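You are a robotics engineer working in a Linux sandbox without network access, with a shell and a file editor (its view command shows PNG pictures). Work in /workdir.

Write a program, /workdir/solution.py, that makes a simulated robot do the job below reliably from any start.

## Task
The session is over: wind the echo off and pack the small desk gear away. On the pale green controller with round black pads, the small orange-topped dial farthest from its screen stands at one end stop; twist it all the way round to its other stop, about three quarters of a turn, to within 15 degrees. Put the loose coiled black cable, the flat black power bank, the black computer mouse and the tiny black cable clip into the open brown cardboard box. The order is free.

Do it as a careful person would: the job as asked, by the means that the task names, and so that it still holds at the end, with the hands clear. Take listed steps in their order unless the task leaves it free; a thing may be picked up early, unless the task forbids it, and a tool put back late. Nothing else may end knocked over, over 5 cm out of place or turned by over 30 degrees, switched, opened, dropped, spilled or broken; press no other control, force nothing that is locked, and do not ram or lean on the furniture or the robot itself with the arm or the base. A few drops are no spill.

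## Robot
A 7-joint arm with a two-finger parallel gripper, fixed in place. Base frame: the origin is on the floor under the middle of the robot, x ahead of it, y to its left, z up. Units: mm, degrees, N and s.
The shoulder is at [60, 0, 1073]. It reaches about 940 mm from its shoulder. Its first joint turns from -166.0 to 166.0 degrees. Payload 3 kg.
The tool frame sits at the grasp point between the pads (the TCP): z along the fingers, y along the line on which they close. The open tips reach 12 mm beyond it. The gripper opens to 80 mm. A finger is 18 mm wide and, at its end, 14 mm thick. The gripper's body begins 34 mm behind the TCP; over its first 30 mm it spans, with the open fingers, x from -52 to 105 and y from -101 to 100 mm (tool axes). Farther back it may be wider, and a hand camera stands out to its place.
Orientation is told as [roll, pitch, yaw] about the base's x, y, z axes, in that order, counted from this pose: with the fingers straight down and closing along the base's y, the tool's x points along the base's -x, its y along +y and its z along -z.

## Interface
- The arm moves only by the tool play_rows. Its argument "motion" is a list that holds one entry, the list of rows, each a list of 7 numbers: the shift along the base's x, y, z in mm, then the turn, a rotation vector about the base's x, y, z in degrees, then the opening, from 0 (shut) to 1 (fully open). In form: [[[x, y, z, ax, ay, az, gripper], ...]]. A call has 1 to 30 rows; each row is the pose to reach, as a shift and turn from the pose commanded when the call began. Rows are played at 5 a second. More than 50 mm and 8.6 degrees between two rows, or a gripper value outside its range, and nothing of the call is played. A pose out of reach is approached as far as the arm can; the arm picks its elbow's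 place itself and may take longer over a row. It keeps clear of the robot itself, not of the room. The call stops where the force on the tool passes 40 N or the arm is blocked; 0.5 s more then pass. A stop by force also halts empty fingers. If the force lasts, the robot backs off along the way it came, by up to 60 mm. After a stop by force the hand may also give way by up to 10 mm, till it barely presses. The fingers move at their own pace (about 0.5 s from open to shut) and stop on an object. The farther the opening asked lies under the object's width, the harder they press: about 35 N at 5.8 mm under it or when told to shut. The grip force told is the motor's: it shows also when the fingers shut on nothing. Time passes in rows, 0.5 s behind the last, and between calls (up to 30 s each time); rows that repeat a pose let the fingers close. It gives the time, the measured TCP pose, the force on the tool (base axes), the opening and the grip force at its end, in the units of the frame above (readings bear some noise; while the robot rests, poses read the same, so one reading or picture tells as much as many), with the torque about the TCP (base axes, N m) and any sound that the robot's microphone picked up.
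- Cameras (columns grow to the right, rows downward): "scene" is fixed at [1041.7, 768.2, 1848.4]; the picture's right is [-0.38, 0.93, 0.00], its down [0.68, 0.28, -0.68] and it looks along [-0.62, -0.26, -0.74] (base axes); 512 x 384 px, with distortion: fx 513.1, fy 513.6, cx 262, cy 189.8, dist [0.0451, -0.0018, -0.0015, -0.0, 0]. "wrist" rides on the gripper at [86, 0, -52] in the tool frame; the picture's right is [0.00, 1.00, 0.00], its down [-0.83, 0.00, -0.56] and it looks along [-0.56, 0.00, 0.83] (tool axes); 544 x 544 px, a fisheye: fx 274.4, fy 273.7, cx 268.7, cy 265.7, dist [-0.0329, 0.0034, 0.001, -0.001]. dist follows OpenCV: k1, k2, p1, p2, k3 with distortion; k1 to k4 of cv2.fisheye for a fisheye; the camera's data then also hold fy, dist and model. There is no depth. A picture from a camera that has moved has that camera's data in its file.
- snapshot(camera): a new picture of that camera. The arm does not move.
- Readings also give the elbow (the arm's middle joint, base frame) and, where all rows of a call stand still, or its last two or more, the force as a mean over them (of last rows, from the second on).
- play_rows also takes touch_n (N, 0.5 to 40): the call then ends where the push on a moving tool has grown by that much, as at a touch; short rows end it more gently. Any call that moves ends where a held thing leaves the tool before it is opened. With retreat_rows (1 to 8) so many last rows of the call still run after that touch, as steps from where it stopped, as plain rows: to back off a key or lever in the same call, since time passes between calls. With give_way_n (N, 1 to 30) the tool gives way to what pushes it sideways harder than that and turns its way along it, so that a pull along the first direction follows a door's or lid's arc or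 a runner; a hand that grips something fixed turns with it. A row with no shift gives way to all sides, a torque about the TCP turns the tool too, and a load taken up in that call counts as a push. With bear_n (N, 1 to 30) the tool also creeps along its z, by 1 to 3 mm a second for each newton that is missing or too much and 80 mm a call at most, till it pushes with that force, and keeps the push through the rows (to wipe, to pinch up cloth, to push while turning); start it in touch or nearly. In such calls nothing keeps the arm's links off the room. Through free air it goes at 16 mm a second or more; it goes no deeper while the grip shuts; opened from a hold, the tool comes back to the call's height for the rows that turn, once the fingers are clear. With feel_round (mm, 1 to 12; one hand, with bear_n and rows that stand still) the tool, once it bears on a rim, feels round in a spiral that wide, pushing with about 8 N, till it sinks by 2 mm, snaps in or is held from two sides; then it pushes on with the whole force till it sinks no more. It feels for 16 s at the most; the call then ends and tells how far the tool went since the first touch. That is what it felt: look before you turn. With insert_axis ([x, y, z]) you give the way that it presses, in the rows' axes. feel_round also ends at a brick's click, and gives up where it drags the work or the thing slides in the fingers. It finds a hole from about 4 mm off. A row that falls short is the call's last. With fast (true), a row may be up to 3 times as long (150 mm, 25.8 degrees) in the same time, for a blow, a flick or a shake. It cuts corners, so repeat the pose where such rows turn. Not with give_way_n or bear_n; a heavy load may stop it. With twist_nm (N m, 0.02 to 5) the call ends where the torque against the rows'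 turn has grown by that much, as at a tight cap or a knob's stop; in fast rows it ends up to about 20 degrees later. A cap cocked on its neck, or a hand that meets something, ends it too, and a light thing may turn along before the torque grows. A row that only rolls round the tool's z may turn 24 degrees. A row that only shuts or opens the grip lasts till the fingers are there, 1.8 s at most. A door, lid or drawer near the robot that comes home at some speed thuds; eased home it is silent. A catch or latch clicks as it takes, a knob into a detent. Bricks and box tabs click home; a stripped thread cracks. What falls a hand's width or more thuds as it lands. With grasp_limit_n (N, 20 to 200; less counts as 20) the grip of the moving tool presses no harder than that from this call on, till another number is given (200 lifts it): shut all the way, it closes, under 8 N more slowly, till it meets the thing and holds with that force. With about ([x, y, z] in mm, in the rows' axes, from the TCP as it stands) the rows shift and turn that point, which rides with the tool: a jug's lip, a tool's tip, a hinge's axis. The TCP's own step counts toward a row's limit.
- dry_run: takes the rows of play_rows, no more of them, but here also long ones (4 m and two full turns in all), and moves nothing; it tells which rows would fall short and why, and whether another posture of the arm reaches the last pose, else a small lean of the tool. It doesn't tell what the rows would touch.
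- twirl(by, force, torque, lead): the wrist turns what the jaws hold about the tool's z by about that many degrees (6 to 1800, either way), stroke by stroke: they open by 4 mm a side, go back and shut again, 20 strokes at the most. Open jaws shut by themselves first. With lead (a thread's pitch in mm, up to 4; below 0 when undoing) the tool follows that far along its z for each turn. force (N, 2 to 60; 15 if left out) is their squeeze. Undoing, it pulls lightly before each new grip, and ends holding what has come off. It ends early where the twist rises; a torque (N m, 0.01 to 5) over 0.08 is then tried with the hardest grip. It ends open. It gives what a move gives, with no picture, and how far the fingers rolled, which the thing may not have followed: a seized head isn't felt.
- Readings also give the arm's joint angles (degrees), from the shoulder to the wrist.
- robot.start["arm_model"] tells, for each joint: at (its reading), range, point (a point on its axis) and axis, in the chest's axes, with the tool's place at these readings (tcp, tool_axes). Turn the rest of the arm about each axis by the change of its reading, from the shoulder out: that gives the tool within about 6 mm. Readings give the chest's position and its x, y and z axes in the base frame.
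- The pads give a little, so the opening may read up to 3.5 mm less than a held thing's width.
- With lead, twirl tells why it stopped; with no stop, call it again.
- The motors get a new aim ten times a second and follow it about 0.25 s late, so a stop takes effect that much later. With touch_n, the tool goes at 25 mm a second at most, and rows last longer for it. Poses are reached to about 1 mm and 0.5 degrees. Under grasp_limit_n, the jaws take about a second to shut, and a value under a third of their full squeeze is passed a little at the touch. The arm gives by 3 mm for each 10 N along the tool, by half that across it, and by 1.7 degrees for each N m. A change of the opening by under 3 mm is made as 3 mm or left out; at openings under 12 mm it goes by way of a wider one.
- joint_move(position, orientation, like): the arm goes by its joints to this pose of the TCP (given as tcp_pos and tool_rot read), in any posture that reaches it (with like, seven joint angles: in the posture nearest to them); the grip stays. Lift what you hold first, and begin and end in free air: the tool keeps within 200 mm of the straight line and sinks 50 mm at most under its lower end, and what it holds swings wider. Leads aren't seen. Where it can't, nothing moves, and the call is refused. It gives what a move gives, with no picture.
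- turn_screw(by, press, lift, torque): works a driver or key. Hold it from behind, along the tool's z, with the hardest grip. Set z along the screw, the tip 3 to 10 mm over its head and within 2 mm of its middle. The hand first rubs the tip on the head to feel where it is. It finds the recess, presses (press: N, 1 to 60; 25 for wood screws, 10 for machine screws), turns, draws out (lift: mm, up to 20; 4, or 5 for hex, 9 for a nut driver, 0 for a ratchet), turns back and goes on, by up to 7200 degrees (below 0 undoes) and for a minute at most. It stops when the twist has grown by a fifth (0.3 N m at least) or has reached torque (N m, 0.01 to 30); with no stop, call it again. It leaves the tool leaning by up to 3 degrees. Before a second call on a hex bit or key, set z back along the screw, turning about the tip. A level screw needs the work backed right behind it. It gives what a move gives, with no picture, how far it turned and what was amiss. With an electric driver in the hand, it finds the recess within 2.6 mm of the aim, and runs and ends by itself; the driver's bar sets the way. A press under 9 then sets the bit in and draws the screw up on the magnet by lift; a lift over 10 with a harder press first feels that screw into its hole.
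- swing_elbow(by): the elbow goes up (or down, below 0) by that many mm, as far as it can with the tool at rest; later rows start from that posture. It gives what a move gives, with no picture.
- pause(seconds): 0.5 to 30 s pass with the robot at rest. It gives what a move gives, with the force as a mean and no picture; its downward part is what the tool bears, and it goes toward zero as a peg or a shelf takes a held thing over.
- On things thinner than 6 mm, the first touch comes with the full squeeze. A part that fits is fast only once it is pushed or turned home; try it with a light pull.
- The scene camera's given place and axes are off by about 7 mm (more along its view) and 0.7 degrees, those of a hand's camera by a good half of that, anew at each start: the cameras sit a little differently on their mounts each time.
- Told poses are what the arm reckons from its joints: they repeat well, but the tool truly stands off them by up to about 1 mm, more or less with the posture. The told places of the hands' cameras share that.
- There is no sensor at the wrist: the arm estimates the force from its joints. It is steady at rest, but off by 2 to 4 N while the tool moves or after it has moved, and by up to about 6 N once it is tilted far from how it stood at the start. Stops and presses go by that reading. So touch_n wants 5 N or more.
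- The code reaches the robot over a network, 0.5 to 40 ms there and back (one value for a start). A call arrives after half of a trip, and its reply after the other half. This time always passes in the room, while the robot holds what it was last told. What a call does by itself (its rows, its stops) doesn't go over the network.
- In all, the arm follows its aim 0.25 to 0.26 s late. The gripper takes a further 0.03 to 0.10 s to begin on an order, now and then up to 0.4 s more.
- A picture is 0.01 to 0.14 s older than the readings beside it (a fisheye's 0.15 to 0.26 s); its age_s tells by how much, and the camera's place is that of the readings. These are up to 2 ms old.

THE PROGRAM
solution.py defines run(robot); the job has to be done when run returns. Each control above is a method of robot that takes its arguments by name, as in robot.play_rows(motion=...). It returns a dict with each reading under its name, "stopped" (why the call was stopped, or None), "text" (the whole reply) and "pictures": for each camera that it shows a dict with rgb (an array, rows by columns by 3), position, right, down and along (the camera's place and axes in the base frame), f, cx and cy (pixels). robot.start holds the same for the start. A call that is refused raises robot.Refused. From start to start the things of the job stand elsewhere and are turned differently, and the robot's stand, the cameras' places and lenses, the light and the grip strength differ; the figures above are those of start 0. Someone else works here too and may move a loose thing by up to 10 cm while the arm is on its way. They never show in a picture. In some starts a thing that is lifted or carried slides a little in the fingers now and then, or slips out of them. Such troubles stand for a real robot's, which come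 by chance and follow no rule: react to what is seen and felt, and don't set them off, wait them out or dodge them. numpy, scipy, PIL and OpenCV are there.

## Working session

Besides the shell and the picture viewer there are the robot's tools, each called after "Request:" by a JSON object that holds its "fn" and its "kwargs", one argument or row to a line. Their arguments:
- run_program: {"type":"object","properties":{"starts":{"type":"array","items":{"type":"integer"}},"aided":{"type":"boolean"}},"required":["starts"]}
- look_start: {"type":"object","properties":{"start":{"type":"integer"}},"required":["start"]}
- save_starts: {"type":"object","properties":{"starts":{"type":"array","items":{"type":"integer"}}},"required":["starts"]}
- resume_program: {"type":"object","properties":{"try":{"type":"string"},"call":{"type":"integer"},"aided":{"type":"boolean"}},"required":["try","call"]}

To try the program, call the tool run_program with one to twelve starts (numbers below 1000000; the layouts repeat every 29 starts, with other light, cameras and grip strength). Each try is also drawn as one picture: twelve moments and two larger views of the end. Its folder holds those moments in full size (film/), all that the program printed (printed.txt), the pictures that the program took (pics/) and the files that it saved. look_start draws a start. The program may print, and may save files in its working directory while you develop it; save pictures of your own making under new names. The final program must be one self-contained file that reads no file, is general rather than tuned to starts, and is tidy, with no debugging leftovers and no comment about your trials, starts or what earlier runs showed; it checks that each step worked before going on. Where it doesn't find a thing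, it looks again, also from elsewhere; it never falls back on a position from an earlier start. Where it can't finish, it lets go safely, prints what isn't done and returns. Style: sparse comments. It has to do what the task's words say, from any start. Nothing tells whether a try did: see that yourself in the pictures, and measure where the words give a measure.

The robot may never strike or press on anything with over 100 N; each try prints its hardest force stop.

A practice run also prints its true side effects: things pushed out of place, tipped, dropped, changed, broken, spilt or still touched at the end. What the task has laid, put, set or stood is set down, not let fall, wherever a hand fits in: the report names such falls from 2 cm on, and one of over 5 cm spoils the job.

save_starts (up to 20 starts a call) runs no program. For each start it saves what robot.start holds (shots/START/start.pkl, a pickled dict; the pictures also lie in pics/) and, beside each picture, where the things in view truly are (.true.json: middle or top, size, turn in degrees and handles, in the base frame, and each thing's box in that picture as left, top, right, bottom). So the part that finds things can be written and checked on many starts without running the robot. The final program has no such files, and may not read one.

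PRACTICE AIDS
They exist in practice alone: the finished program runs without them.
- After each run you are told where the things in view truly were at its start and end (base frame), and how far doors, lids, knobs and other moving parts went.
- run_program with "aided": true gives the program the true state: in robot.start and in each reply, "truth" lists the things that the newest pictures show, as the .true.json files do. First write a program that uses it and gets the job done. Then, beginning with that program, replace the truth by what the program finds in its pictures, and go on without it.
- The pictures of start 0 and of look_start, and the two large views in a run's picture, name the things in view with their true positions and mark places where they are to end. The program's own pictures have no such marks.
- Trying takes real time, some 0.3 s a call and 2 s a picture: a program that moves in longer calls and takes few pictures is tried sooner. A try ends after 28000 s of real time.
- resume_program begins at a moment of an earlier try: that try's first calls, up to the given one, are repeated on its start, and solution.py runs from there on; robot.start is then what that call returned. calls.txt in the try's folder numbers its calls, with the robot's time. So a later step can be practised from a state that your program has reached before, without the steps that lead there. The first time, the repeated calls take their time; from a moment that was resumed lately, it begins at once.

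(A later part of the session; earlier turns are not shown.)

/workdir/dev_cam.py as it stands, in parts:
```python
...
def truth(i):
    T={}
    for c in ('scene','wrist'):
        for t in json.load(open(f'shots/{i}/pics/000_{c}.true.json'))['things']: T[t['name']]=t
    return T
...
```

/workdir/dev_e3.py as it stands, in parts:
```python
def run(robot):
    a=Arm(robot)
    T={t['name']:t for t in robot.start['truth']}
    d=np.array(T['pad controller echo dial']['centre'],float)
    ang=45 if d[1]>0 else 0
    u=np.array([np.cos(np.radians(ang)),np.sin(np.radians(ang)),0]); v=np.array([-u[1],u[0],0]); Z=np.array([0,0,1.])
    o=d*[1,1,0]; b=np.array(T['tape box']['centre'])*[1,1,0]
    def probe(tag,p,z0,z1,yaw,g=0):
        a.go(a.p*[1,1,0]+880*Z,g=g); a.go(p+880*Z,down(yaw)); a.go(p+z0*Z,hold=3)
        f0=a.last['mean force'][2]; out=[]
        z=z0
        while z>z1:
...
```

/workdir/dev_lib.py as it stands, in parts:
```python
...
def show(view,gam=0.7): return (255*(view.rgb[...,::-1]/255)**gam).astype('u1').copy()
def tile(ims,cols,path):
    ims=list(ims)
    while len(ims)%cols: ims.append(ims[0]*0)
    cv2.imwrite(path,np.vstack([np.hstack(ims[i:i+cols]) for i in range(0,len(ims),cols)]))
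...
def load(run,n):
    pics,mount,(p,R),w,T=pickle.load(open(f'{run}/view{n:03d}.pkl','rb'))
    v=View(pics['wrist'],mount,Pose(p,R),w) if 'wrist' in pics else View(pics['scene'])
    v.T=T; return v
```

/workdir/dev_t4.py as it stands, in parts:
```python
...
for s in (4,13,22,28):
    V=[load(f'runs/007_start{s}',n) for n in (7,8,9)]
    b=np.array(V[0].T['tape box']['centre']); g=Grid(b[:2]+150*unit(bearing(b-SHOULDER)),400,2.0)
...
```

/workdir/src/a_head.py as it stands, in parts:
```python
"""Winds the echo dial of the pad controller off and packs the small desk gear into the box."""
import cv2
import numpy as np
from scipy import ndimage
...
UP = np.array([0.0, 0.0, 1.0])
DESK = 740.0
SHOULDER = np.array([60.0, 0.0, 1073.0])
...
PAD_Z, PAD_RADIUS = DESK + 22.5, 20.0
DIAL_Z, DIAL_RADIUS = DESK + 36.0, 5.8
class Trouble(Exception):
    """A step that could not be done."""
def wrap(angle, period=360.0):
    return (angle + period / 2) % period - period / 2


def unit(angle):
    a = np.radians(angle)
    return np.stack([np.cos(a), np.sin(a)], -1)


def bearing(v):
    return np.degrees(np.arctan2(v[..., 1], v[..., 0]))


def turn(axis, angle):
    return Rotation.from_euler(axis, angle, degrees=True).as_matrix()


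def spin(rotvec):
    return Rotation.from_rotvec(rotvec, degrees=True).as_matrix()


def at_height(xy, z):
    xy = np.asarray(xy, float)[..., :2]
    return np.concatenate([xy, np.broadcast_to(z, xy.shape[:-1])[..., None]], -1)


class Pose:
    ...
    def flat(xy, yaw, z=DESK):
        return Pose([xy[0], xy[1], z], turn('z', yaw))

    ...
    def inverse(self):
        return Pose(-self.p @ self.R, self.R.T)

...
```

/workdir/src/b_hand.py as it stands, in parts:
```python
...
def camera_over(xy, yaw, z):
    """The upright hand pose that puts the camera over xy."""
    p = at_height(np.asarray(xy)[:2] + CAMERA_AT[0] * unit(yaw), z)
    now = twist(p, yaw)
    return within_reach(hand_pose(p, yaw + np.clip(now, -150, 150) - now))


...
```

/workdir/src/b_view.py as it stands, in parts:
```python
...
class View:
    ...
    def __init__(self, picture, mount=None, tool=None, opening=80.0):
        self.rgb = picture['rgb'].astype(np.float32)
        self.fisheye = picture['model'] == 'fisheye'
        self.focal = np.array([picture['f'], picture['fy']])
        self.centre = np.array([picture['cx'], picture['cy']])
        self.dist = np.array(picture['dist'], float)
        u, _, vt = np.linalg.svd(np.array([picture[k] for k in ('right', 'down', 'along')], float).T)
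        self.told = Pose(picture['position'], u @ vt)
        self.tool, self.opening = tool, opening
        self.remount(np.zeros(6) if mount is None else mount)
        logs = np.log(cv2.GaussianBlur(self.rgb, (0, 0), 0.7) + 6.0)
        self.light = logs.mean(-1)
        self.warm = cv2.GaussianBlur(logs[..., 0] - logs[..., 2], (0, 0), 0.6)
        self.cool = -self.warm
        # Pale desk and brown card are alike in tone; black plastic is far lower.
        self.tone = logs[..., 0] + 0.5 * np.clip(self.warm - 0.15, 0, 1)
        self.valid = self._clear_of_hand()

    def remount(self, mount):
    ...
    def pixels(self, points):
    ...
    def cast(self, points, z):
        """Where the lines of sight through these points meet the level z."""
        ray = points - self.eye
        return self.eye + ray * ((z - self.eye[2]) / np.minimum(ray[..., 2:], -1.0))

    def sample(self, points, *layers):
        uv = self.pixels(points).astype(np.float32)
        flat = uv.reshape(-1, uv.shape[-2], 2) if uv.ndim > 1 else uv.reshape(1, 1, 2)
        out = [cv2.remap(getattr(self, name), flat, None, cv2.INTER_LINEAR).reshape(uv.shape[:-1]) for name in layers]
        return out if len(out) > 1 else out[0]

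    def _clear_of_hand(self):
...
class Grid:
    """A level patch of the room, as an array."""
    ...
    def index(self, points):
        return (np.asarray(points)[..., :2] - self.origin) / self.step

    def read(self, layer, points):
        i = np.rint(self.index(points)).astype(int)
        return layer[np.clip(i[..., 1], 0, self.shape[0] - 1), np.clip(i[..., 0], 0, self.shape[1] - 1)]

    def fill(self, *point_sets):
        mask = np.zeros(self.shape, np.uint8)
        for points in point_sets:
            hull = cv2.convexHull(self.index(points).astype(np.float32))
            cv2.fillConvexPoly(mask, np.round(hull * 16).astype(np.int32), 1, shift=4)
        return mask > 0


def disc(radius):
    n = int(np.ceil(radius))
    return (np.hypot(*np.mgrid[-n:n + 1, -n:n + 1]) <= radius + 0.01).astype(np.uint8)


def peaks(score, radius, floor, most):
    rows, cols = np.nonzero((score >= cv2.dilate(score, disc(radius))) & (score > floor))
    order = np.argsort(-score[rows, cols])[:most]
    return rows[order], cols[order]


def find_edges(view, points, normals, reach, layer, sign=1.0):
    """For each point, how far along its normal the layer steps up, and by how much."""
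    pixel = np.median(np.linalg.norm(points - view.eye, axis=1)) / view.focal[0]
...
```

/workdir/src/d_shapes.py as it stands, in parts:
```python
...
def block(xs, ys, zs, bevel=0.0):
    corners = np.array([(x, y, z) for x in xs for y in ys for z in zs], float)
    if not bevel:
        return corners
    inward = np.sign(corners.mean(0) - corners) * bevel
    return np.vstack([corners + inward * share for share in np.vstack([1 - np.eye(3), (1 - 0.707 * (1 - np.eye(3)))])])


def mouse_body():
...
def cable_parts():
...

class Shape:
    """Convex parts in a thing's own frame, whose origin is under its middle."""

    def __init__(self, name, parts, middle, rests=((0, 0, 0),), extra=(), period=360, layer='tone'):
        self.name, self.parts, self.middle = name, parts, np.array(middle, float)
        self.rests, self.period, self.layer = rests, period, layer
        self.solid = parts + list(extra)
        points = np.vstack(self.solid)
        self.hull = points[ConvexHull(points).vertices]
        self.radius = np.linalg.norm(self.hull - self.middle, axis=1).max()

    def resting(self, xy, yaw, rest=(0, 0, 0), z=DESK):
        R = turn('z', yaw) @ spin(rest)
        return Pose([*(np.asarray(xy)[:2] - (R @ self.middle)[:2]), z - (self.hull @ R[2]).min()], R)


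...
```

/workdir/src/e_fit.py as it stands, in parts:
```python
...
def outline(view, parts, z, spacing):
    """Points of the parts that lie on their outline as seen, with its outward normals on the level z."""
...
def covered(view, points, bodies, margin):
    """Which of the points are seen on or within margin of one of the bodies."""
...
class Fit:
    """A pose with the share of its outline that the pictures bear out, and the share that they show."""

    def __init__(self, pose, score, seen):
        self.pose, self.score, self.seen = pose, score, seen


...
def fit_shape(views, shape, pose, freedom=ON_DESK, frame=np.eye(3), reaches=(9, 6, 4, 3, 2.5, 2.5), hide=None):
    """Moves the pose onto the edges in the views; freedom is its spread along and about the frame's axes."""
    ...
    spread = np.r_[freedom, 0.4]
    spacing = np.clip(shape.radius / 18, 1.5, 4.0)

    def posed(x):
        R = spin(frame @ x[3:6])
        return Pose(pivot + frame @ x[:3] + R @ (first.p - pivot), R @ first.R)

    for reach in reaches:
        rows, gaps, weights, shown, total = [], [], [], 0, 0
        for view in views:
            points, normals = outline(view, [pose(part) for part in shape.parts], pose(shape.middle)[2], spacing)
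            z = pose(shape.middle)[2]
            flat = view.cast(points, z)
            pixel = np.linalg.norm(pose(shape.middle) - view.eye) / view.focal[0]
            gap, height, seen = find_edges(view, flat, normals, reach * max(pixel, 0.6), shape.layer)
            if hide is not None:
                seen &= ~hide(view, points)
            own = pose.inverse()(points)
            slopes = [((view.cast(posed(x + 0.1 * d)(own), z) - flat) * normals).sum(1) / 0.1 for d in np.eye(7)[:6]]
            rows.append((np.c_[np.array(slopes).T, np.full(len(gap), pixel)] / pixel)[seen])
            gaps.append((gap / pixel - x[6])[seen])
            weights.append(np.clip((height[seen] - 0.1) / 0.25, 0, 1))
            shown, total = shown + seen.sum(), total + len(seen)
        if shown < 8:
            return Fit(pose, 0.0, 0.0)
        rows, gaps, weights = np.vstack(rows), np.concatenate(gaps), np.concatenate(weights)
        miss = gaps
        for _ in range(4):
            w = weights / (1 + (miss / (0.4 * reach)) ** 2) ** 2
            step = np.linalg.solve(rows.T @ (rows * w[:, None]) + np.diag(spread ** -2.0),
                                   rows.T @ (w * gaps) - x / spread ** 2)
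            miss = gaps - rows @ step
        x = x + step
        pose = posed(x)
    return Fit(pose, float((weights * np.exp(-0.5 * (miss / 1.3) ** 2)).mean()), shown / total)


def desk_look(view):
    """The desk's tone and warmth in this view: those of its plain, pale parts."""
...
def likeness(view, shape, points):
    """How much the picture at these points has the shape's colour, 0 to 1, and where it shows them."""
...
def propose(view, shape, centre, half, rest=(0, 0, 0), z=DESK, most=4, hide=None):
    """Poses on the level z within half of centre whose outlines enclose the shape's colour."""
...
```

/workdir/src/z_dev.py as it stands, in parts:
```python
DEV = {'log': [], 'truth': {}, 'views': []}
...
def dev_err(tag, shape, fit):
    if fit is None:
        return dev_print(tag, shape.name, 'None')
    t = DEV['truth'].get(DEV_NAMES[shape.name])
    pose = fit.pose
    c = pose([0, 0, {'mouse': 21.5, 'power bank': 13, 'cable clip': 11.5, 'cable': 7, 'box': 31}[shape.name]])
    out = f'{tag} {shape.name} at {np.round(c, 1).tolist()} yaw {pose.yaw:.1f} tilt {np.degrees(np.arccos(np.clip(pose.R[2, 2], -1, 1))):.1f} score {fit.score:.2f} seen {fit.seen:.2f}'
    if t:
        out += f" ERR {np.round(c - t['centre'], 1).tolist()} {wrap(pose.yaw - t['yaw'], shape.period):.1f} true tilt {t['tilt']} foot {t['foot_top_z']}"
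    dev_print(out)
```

View /workdir/v/z.png

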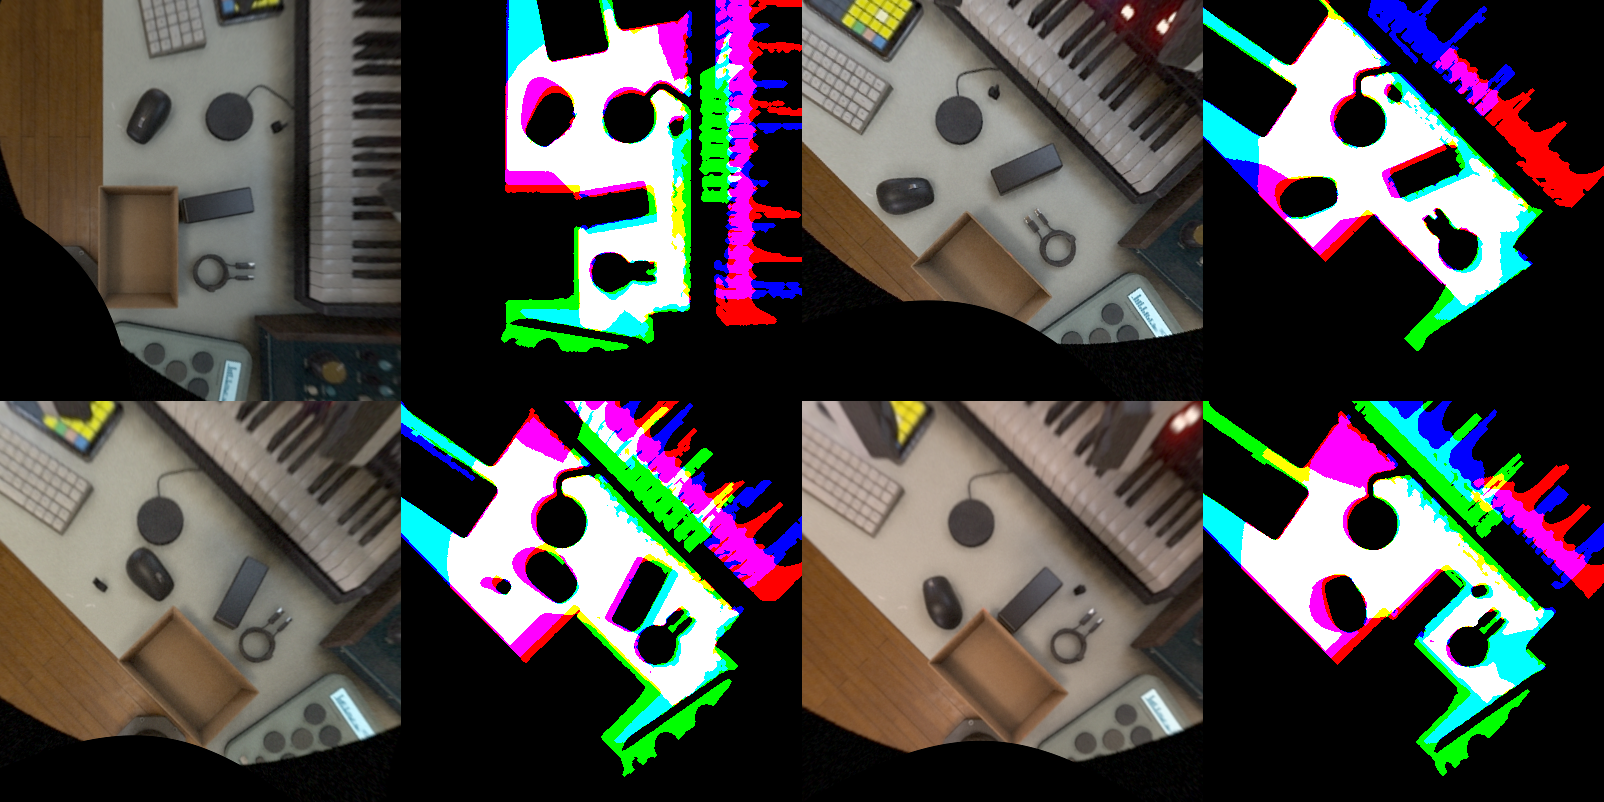

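```bash
cd /workdir && python - <<'E'
from dev_lib import *
seen={}
for i in range(29):
    for n,t in truth(i).items():
        if n not in seen and not any(k in n for k in (' key',' pad ','dial')): seen[n]=t
for n,t in seen.items(): print(n,t.get('size'),t.get('foot_top_z'))
for s in (4,11):
    v=load(f'runs/007_start{s}',1); p,R=pickle.load(open(f'runs/007_start{s}/controller.pkl','rb')); C=Pose(p,R)
    for n in range(1,10):
        T=load(f'runs/007_start{s}',n).T
        if 'pad controller' in T: print(C.inverse()(T['pad controller']['centre']),T['pad controller']['size']); break
g=Grid((0,0),(200,150),0.5)
v=load('runs/007_start11',1)
im=cv2.remap(show(v),v.pixels(C(at_height(g.xy,PAD_Z-2))).astype('f4'),None,1)
for x in range(-200,201,50): cv2.line(im,(int(g.index([x,0])[0]),0),(int(g.index([x,0])[0]),600),(0,0,255))
for y in range(-150,151,50): cv2.line(im,(0,int(g.index([0,y])[1])),(800,int(g.index([0,y])[1])),(0,0,255))
cv2.imwrite('v/z.png',cv2.resize(im[::-1],None,fx=.6,fy=.6,interpolation=cv2.INTER_AREA))
E
```

```text
coiled cable [112.0, 69.0, 14.0] [740.0, 754.0]
tape box [200.0, 130.0, 62.0] [740.0, 802.0]
power bank [50.0, 130.0, 26.0] [740.0, 766.0]
computer mouse [62.0, 106.0, 43.0] [740.0, 783.0]
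cable clip [22.0, 16.0, 23.0] [740.0, 763.0]
pad controller roll pad None None
computer mouse scroll wheel None None
pad controller [304.0, 304.0, 20.0] [740.0, 760.0]
charging pad [92.0, 92.0, 11.0] [740.0, 751.0]
sampler tempo wheel None None
sampler record gain knob None None
sampler volume knob None None
[-1.09900583e-01  4.68138469e-01  7.50000000e+02] [304.0, 304.0, 20.0]
[2.75629772e-01 1.05422505e+00 7.50000000e+02] [304.0, 304.0, 20.0]
```

View /workdir/v/z.png

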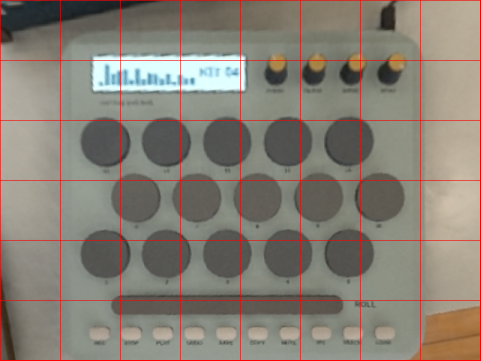

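```bash
cd /workdir && python - <<'E'
import re
def sub(f,a,b):
    s=open(f).read(); assert s.count(a)==1,(f,a,s.count(a)); open(f,'w').write(s.replace(a,b))
sub('src/a_head.py','import cv2\n','from itertools import product\n\nimport cv2\n')
sub('src/b_view.py',"        self.valid = self._clear_of_hand()\n","        self.rough = ndimage.gaussian_gradient_magnitude(self.light, 0.8)\n        self.valid = self._clear_of_hand()\n")
sub('src/b_view.py','''        return mask > 0


def disc''','''        return mask > 0

    def grow(self, layer, radius):
        return cv2.dilate(layer.astype(np.float32), disc(radius / self.step)).astype(layer.dtype)

    def build(self, heights, parts):
        """Raises the heights to the tops of these convex parts."""
        for part in parts:
            mask = self.fill(part)
            planes = ConvexHull(part).equations
            planes = planes[planes[:, 2] > 0.05]
            top = (-(self.xy[mask] @ planes[:, :2].T + planes[:, 3]) / planes[:, 2]).min(1)
            heights[mask] = np.maximum(heights[mask], np.clip(top, part[:, 2].mean(), part[:, 2].max()))


def disc''')
sub('src/e_fit.py','''    """A pose with the share of its outline that the pictures bear out, and the share that they show."""

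    def __init__(self, pose, score, seen):
        self.pose, self.score, self.seen = pose, score, seen
''','''    """A pose with the share of its outline that the pictures bear out, and how much of it they show."""

    def __init__(self, pose, score, seen):
        self.pose, self.score, self.seen = pose, score, seen
        self.rating = score * min(1.0, seen / 0.6)


def best_fit(fits):
    return max(fits, key=lambda fit: fit.rating, default=Fit(None, 0.0, 0.0))
''')
sub('src/e_fit.py',"rows, gaps, weights, shown, total = [], [], [], 0, 0","rows, gaps, weights, shown = [], [], [], 0.0")
sub('src/e_fit.py',"            shown, total = shown + seen.sum(), total + len(seen)\n        if shown < 8:","            shown += seen.mean()\n        if shown < 0.15:")
sub('src/e_fit.py',"shown / total)","shown)")
s=open('src/d_shapes.py').read()
a=s.index('class Shape:')
s=s[:a]+'''def around(angle):
    return at_height(unit(angle), 0.0)


class Shape:
    """Convex parts in a thing's own frame, whose origin is under its middle.

    rests are the turns in which it can lie; grips are (point, closing axis, width, cost);
    tips are heights of the fingertips over its foot, with their costs.
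    """

    def __init__(self, name, parts, middle, rests=((0, 0, 0),), grips=(), tips=(), extra=(), period=360, layer='tone'):
        self.name, self.parts, self.middle = name, parts, np.array(middle, float)
        self.rests, self.grips, self.tips, self.period, self.layer = rests, grips, tips, period, layer
        self.solid = parts + list(extra)
        points = np.vstack(self.solid)
        self.hull = points[ConvexHull(points).vertices]
        self.radius = np.linalg.norm(self.hull - self.middle, axis=1).max()

    def resting(self, xy, yaw, rest=(0, 0, 0), z=DESK):
        R = turn('z', yaw) @ spin(rest)
        return Pose([*(np.asarray(xy)[:2] - (R @ self.middle)[:2]), z - (self.hull @ R[2]).min()], R)


RING, RING_RADIUS = np.array([-20.0, 0.0]), 30.5
BOX_HALF, BOX_INNER = np.array([100.0, 65.0]), np.array([97.0, 62.0])
FLOOR, RIM = DESK + 3.0, DESK + 62.0
BOX_WALLS = [block((97 * side, 100 * side), (-65, 65), (0, 62)) for side in (-1, 1)] + \\
            [block((-100, 100), (62 * side, 65 * side), (0, 62)) for side in (-1, 1)] + [block((-100, 100), (-65, 65), (0, 3))]
CONTROLLER = [block((-152, 152), (-152, 152), (DESK, PAD_Z + 1)), block((15, 135), (78, 102), (DESK, DIAL_Z))]
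HIGH_TIPS = ((12, 0), (9, 2), (15, 3), (18, 8))

BOX = Shape('box', [block((-99.8, 99.8), (-65, 65), (0, 61.5))], (0, 0, 31), period=180, layer='cool')
MOUSE = Shape('mouse', [mouse_body()], (0, -6, 17), rests=((0, 0, 0), (0, 180, 0), (0, 100, 0), (0, -100, 0)),
              grips=[((0, y, 17), around(0), 62, abs(y + 10) / 2) for y in (-10, -4, -16, 4)] + [((0, -10, 20), UP, 42, 0)],
              tips=HIGH_TIPS)
BANK = Shape('power bank', [block((-24.8, 24.8), (-65, 65), (0, 26), 4.0)], (0, 0, 13), ((0, 0, 0), (0, 90, 0)),
             grips=[((0, y, 13), axis, width, abs(y)) for y in (0, -6, 6, -14, 14, -25, 25)
                    for axis, width in ((around(0), 50), (UP, 26))],
             tips=HIGH_TIPS, period=180)
CLIP = Shape('cable clip', [block((-11, 11), (-8, 8), (0, 11.8), 3.5), block((3.4, 8.8), (-6.6, 6.6), (6, 22.5), 1.0)], (1, 0, 8),
             rests=((0, 0, 0), (90, 0, 0), (-90, 0, 0), (0, 90, 0), (0, -135, 0)),
             grips=[((1, 0, 8), around(a), 16 if a == 90 else 24, min(abs(a - 90), 12 + abs(wrap(a, 180))) / 4)
                    for a in range(0, 180, 10)] + [((3, 0, 11), UP, 23, 5)],
             tips=((5, 0), (8, 4), (11, 14)))
CABLE = Shape('cable', cable_parts(), (-11, 0, 6), rests=((0, 0, 0), (180, 0, 0)),
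              grips=[((*(RING + RING_RADIUS * unit(a)), 6), around(a), 10, abs(abs(a) - 60) / 25)
                     for a in (*range(55, 181, 15), *range(-175, -124, 15), -55)],
              tips=((3, 0), (5, 4)), extra=[block((55, 66), (6, 18), (1, 6)), block((55, 63), (-16, -8), (1, 5))])
GEAR = (MOUSE, BANK, CLIP, CABLE)


'''
open('src/d_shapes.py','w').write(s)
E
cat > src/f_desk.py <<'E'
# ---------------------------------------------------------------- the desk

SURE, LIKELY = 0.55, 0.42


def patches(mask):
    return cv2.connectedComponents(mask.astype(np.uint8), connectivity=4)[1]


def large(grid, mask, area):
    """The mask without its thin parts and small patches."""
    labels = patches(cv2.morphologyEx(mask.astype(np.uint8), cv2.MORPH_OPEN, disc(4.0 / grid.step)))
    return (labels > 0) & (np.bincount(labels.ravel())[labels] * grid.step ** 2 > area)


def bare_desk(view, grid):
    tone, warm, rough, valid = view.sample(at_height(grid.xy, DESK), 'tone', 'warm', 'rough', 'valid')
    desk_tone, desk_warm = desk_look(view)
    return large(grid, (tone > desk_tone - 0.9) & (abs(warm - desk_warm) < 0.27) & (rough < 0.055) & (valid > 0.99), 15000)


class Desk:
    """Where the box and the gear are, and how high the rest of the desk is built up."""

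    def __init__(self, arm, controller):
        self.arm, self.controller = arm, controller
        self.poses, self.seen_in_box = {}, set()

    def inside(self, shape, pose=None):
        pose = pose or self.poses.get(shape)
        if pose is None or shape is BOX or BOX not in self.poses:
            return False
        middle = pose(shape.middle)
        return middle[2] < RIM and (abs(self.poses[BOX].inverse()(middle)[:2]) < BOX_INNER).all()

    def stowed(self, shape):
        return self.inside(shape) and self.poses[shape](shape.hull)[:, 2].max() < RIM + 2

    def hider(self, shape, inside=False, held=False):
        """A test for the points at which a view cannot show the shape's outline."""
        bodies = [pose(other.hull) for other, pose in self.poses.items()
                  if other is not shape and not (other is BOX and (inside or held))]

        def hidden(view, points):
            out = covered(view, points, bodies, 2.5)
            if inside:
                out |= ~covered(view, points, [self.poses[BOX](block((-97, 97), (-62, 62), (62, 62)))], -2.0)
            return out
        return hidden

    def search(self, views, shape, centre, half, rests=((0, 0, 0),), inside=False):
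        hide = self.hider(shape, inside)
        poses = [pose for view, rest in product(views, rests)
                 for pose in propose(view, shape, centre, half, rest, FLOOR if inside else DESK,
                                     hide=hide if inside else lambda v, p: hide(v, p) | ~self.grid.read(self.top, p))]
        poses = [pose for pose in poses if self.inside(shape, pose) == inside and self.grid.read(self.top, pose.p)]
        fit = best_fit(fit_shape(views, shape, pose, hide=hide) for pose in poses)
        dev_err('search', shape, fit)  # DEV
        return fit

    def set_box(self, pose):
        """What lies in the box goes along with it."""
        if BOX in self.poses:
            old = self.poses[BOX]
            pose = Pose.flat(pose.p, old.yaw + wrap(pose.yaw - old.yaw, 180))
            for shape in filter(self.inside, GEAR):
                self.poses[shape] = pose @ old.inverse() @ self.poses[shape]
        self.poses[BOX] = pose

    def outline_top(self, views, centre, near):
        """Marks the bare desk that comes within near of centre, and the whole top that it spans."""
        self.grid = grid = Grid(centre, 600.0, 2.0)
        labels = patches(np.any([bare_desk(view, grid) for view in views], 0))
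        self.bare = np.isin(labels, labels[np.linalg.norm(grid.xy - centre[:2], axis=-1) < near]) & (labels > 0)
        self.top = grid.fill(np.vstack([grid.xy[self.bare], centre[:2]])) & ~grid.fill(self.controller(CONTROLLER[0]))

    def chart(self, views):
        """Takes large dark things on the desk as tall, and all else that isn't gear as low."""
        grid = self.grid
        under = np.all([grid.grow(grid.fill(*[view.cast(pose(shape.hull), DESK) for shape, pose in self.poses.items()]), 12.0)
                        | (view.sample(at_height(grid.xy, DESK), 'valid') < 0.99) for view in views], 0)
        colours = [likeness(view, MOUSE, at_height(grid.xy, DESK)) for view in views]
        dark = np.all([(colour > 0.5) | ~valid for colour, valid in colours], 0)
        spots = grid.xy[self.top]
        behind = grid.fill(np.vstack([spots, SHOULDER[:2] + 4 * (spots - SHOULDER[:2])]))
        other = behind & ~self.bare & ~(under & self.top) & ~grid.grow(grid.fill(self.controller(CONTROLLER[0])), 10.0)
        tall = other & grid.grow(large(grid, other & (dark | ~self.top), 15000), 12.0)
        self.heights = (DESK + np.where(tall, 76.0, 15.0 * other)).astype(np.float32)
        grid.build(self.heights, [self.controller(part) for part in CONTROLLER])

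    def relief(self, without=None):
        heights = self.heights.copy()
        for shape, pose in self.poses.items():
            if shape is not without:
                self.grid.build(heights, [pose(part) for part in (BOX_WALLS if shape is BOX else shape.solid)])
        return heights

    def find_box(self):
        """Looks along the desk, beside the controller first, till the box is seen; gives that view."""
        if BOX in self.poses:
            bearings = bearing(self.poses[BOX].p - SHOULDER) + np.array([0, 15, -15])
        else:
            bearings = bearing(self.controller.p - SHOULDER) + np.array([40, 60, 20, -40, 85, -65])
        for azimuth in bearings:
            view = self.arm.look_from(camera_over(SHOULDER[:2] + 480 * unit(azimuth), azimuth, DESK + 280))
            centre = SHOULDER[:2] + 580 * unit(azimuth)
            self.outline_top([view], centre, 250.0)
            fit = self.search([view], BOX, centre, 220.0)
            if fit.rating > LIKELY:
                self.set_box(fit.pose)
                return view
        raise Trouble('the box was not found')

    def survey(self):
        """Finds the box and all gear outside it, looking from more places while something is missing."""
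        known = {shape: self.poses.pop(shape) for shape in GEAR if shape in self.poses and not self.inside(shape)}
        views = [self.find_box()]
        box = self.poses[BOX].p
        azimuth = bearing(box - SHOULDER)
        for radius, aside in ((690, 15), (620, 32), (740, 4)):
            views += [self.arm.look_from(camera_over(SHOULDER[:2] + radius * unit(azimuth + aside * side),
                                                     azimuth - 75 * side, DESK + 250)) for side in (-1, 1)]
            self.outline_top(views, box, 200.0)
            for tumbled, shape in product((False, True), (MOUSE, BANK, CABLE, CLIP)):
                if shape not in self.poses:
                    fit = self.search(views, shape, box[:2] + 120 * unit(azimuth), 360.0, shape.rests[1:] if tumbled else shape.rests[:1])
                    if fit.rating > (LIKELY if shape is CABLE else SURE):
                        self.poses[shape] = fit.pose
            if all(shape in self.poses for shape in GEAR):
                break
        self.chart(views)


E
sed -i "s/if fit is None:/if fit is None or fit.pose is None:/" src/z_dev.py
cat > dev_t5.py <<'E'
from dev_lib import *
import sys,time
class FakeArm:
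    def __init__(s,V): s.V=list(V)
    def look_from(s,p):
        v=s.V.pop(0) if len(s.V)>1 else s.V[0]; DEV['truth'].update(v.T); return v
def desk_of(s):
    run=f'runs/007_start{s}'; V=[load(run,n) for n in (7,8,9)]; DEV['truth']={}
    for v in V: DEV['truth'].update(v.T)
    d=Desk(FakeArm(V),Pose(*pickle.load(open(run+'/controller.pkl','rb')))); t=time.time(); d.survey(); print(s,'time',round(time.time()-t))
    d.arm=None
    return d
if __name__=='__main__':
    ims=[]
    for s in (4,6,11,13,22,28):
        d=desk_of(s)
        h=np.clip((d.relief()-DESK)*3,0,255).astype('u1'); im=cv2.applyColorMap(h,cv2.COLORMAP_TURBO); im[~d.top]//=2
        ims.append(im[::-1][20:420,140:560])
        pickle.dump(({k.name:(p.p,p.R) for k,p in d.poses.items()},d.heights,d.grid.origin,(d.controller.p,d.controller.R)),open(f'v/desk{s}.pkl','wb'))
    tile(ims,3,'v/z.png')
E
python dev_t5.py 2>&1 | cut -c1-150
```

```text
search box at [485.2, 299.9, 771.0] yaw 89.9 tilt 0.0 score 0.64 seen 0.90 ERR [0.2, -0.1, -0.0] -0.1 true tilt 0 foot [740.0, 802.0]
search mouse at [505.3, 549.4, 761.5] yaw -215.1 tilt 0.0 score 0.88 seen 3.00 ERR [0.3, 0.4, 0.5] -1.1 true tilt 0 foot [740.0, 783.0]
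search power bank at [633.0, 373.7, 753.0] yaw -260.1 tilt 0.0 score 0.85 seen 3.00 ERR [0.0, -0.3, -0.0] -0.1 true tilt 0 foot [740.0, 766.0]
search cable at [645.2, 244.7, 747.0] yaw -0.2 tilt 0.0 score 0.84 seen 3.00 ERR [0.2, -0.3, 0.0] -0.2 true tilt 0 foot [740.0, 754.0]
search cable clip at [755.6, 529.6, 751.5] yaw -65.4 tilt 0.0 score 0.92 seen 3.00 ERR [0.6, -0.4, 0.5] 3.6 true tilt 0 foot [740.0, 763.0]
4 time 30
search box at [202.4, 554.6, 771.0] yaw -225.0 tilt 0.0 score 0.96 seen 1.00 ERR [0.4, -0.4, -0.0] -0.0 true tilt 0 foot [740.0, 802.0]
search mouse at [90.3, 728.0, 761.5] yaw -29.8 tilt 0.0 score 0.92 seen 3.00 ERR [1.3, 1.0, 0.5] 0.2 true tilt 0 foot [740.0, 783.0]
search power bank at [294.0, 725.5, 753.0] yaw -239.2 tilt 0.0 score 0.89 seen 3.00 ERR [1.0, 0.5, -0.0] -0.2 true tilt 0 foot [740.0, 766.0]
search cable at [354.9, 629.4, 747.0] yaw 45.0 tilt 0.0 score 0.85 seen 3.00 ERR [1.9, 0.4, 0.0] -0.0 true tilt 0 foot [740.0, 754.0]
search cable clip at [46.3, 873.3, 751.5] yaw -71.4 tilt 0.0 score 0.97 seen 3.00 ERR [1.3, 0.3, 0.5] 1.6 true tilt 0 foot [740.0, 763.0]
6 time 28
search box at [165.2, 518.6, 771.0] yaw -225.4 tilt 0.0 score 0.66 seen 0.94 ERR [-0.8, -1.4, 0.0] -0.4 true tilt 0 foot [740.0, 802.0]
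search mouse at [44.2, 711.0, 761.5] yaw -71.8 tilt 0.0 score 0.88 seen 3.00 ERR [-0.8, -1.0, 0.5] 0.2 true tilt 0 foot [740.0, 783.0]
search power bank at [201.7, 688.6, 753.0] yaw -198.2 tilt 0.0 score 0.86 seen 2.93 ERR [-0.3, -1.4, -0.0] -0.2 true tilt 0 foot [740.0, 766.0]
search cable at [317.7, 592.6, 747.0] yaw 44.8 tilt 0.0 score 0.83 seen 3.00 ERR [-0.3, -1.4, 0.0] -0.2 true tilt 0 foot [740.0, 754.0]
search cable clip at [34.6, 878.4, 751.5] yaw -1.3 tilt 0.0 score 0.90 seen 3.00 ERR [-0.4, -0.6, 0.5] 4.7 true tilt 0 foot [740.0, 763.0]
11 time 30
search box at [166.5, 448.4, 771.0] yaw -225.2 tilt 0.0 score 0.83 seen 0.64 ERR [0.5, -0.6, -0.0] -0.2 true tilt 0 foot [740.0, 802.0]
search mouse at [10.2, 602.4, 761.5] yaw -76.6 tilt 0.0 score 0.86 seen 2.60 ERR [0.2, 0.4, 0.5] -0.6 true tilt 0 foot [740.0, 783.0]
search power bank at [245.8, 650.1, 753.0] yaw -246.3 tilt 0.0 score 0.91 seen 3.00 ERR [1.8, -0.9, 0.0] -0.3 true tilt 0 foot [740.0, 766.0]
search cable at [297.1, 515.3, 747.0] yaw -232.9 tilt 0.0 score 0.83 seen 3.00 ERR [0.1, -0.7, -0.0] -0.9 true tilt 0 foot [740.0, 754.0]
search cable clip at [183.6, 804.5, 751.5] yaw -28.8 tilt 0.0 score 0.95 seen 3.00 ERR [1.6, -0.5, 0.5] 3.2 true tilt 0 foot [740.0, 763.0]
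13 time 33
search box at [166.2, 520.0, 771.0] yaw -225.4 tilt 0.0 score 0.68 seen 0.95 ERR [0.2, 0.0, -0.0] -0.4 true tilt 0 foot [740.0, 802.0]
search mouse at [94.1, 715.6, 761.5] yaw -134.7 tilt 0.0 score 0.81 seen 3.00 ERR [0.1, 0.6, 0.5] 0.3 true tilt 0 foot [740.0, 783.0]
search power bank at [269.2, 676.2, 753.0] yaw -208.0 tilt 0.0 score 0.86 seen 3.00 ERR [0.2, 0.2, 0.0] 0.0 true tilt 0 foot [740.0, 766.0]
search cable at [318.2, 593.6, 747.0] yaw 44.4 tilt 0.0 score 0.80 seen 2.98 ERR [0.2, -0.4, 0.0] -0.6 true tilt 0 foot [740.0, 754.0]
search cable clip at [0.0, 694.5, 751.5] yaw -219.0 tilt 0.0 score 0.90 seen 3.00 ERR [0.0, 1.5, 0.5] -3.0 true tilt 0 foot [740.0, 763.0]
22 time 34
search box at [95.4, 519.8, 771.0] yaw -225.1 tilt 0.0 score 0.62 seen 0.93 ERR [0.4, -0.2, -0.0] -0.1 true tilt 0 foot [740.0, 802.0]
search mouse at [-12.7, 663.3, 761.5] yaw 20.0 tilt 0.0 score 0.88 seen 2.87 ERR [-0.7, 0.3, 0.5] -1.0 true tilt 0 foot [740.0, 783.0]
search power bank at [155.3, 665.1, 753.0] yaw -225.3 tilt 0.0 score 0.86 seen 2.87 ERR [-0.7, 0.1, 0.0] -0.3 true tilt 0 foot [740.0, 766.0]
search cable at [247.1, 593.9, 747.0] yaw 44.9 tilt 0.0 score 0.82 seen 2.98 ERR [0.1, -0.1, 0.0] -0.1 true tilt 0 foot [740.0, 754.0]
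search cable clip at [256.2, 689.3, 751.5] yaw -160.1 tilt 0.0 score 0.93 seen 3.00 ERR [0.2, -0.7, 0.5] 0.9 true tilt 0 foot [740.0, 763.0]
28 time 29
```

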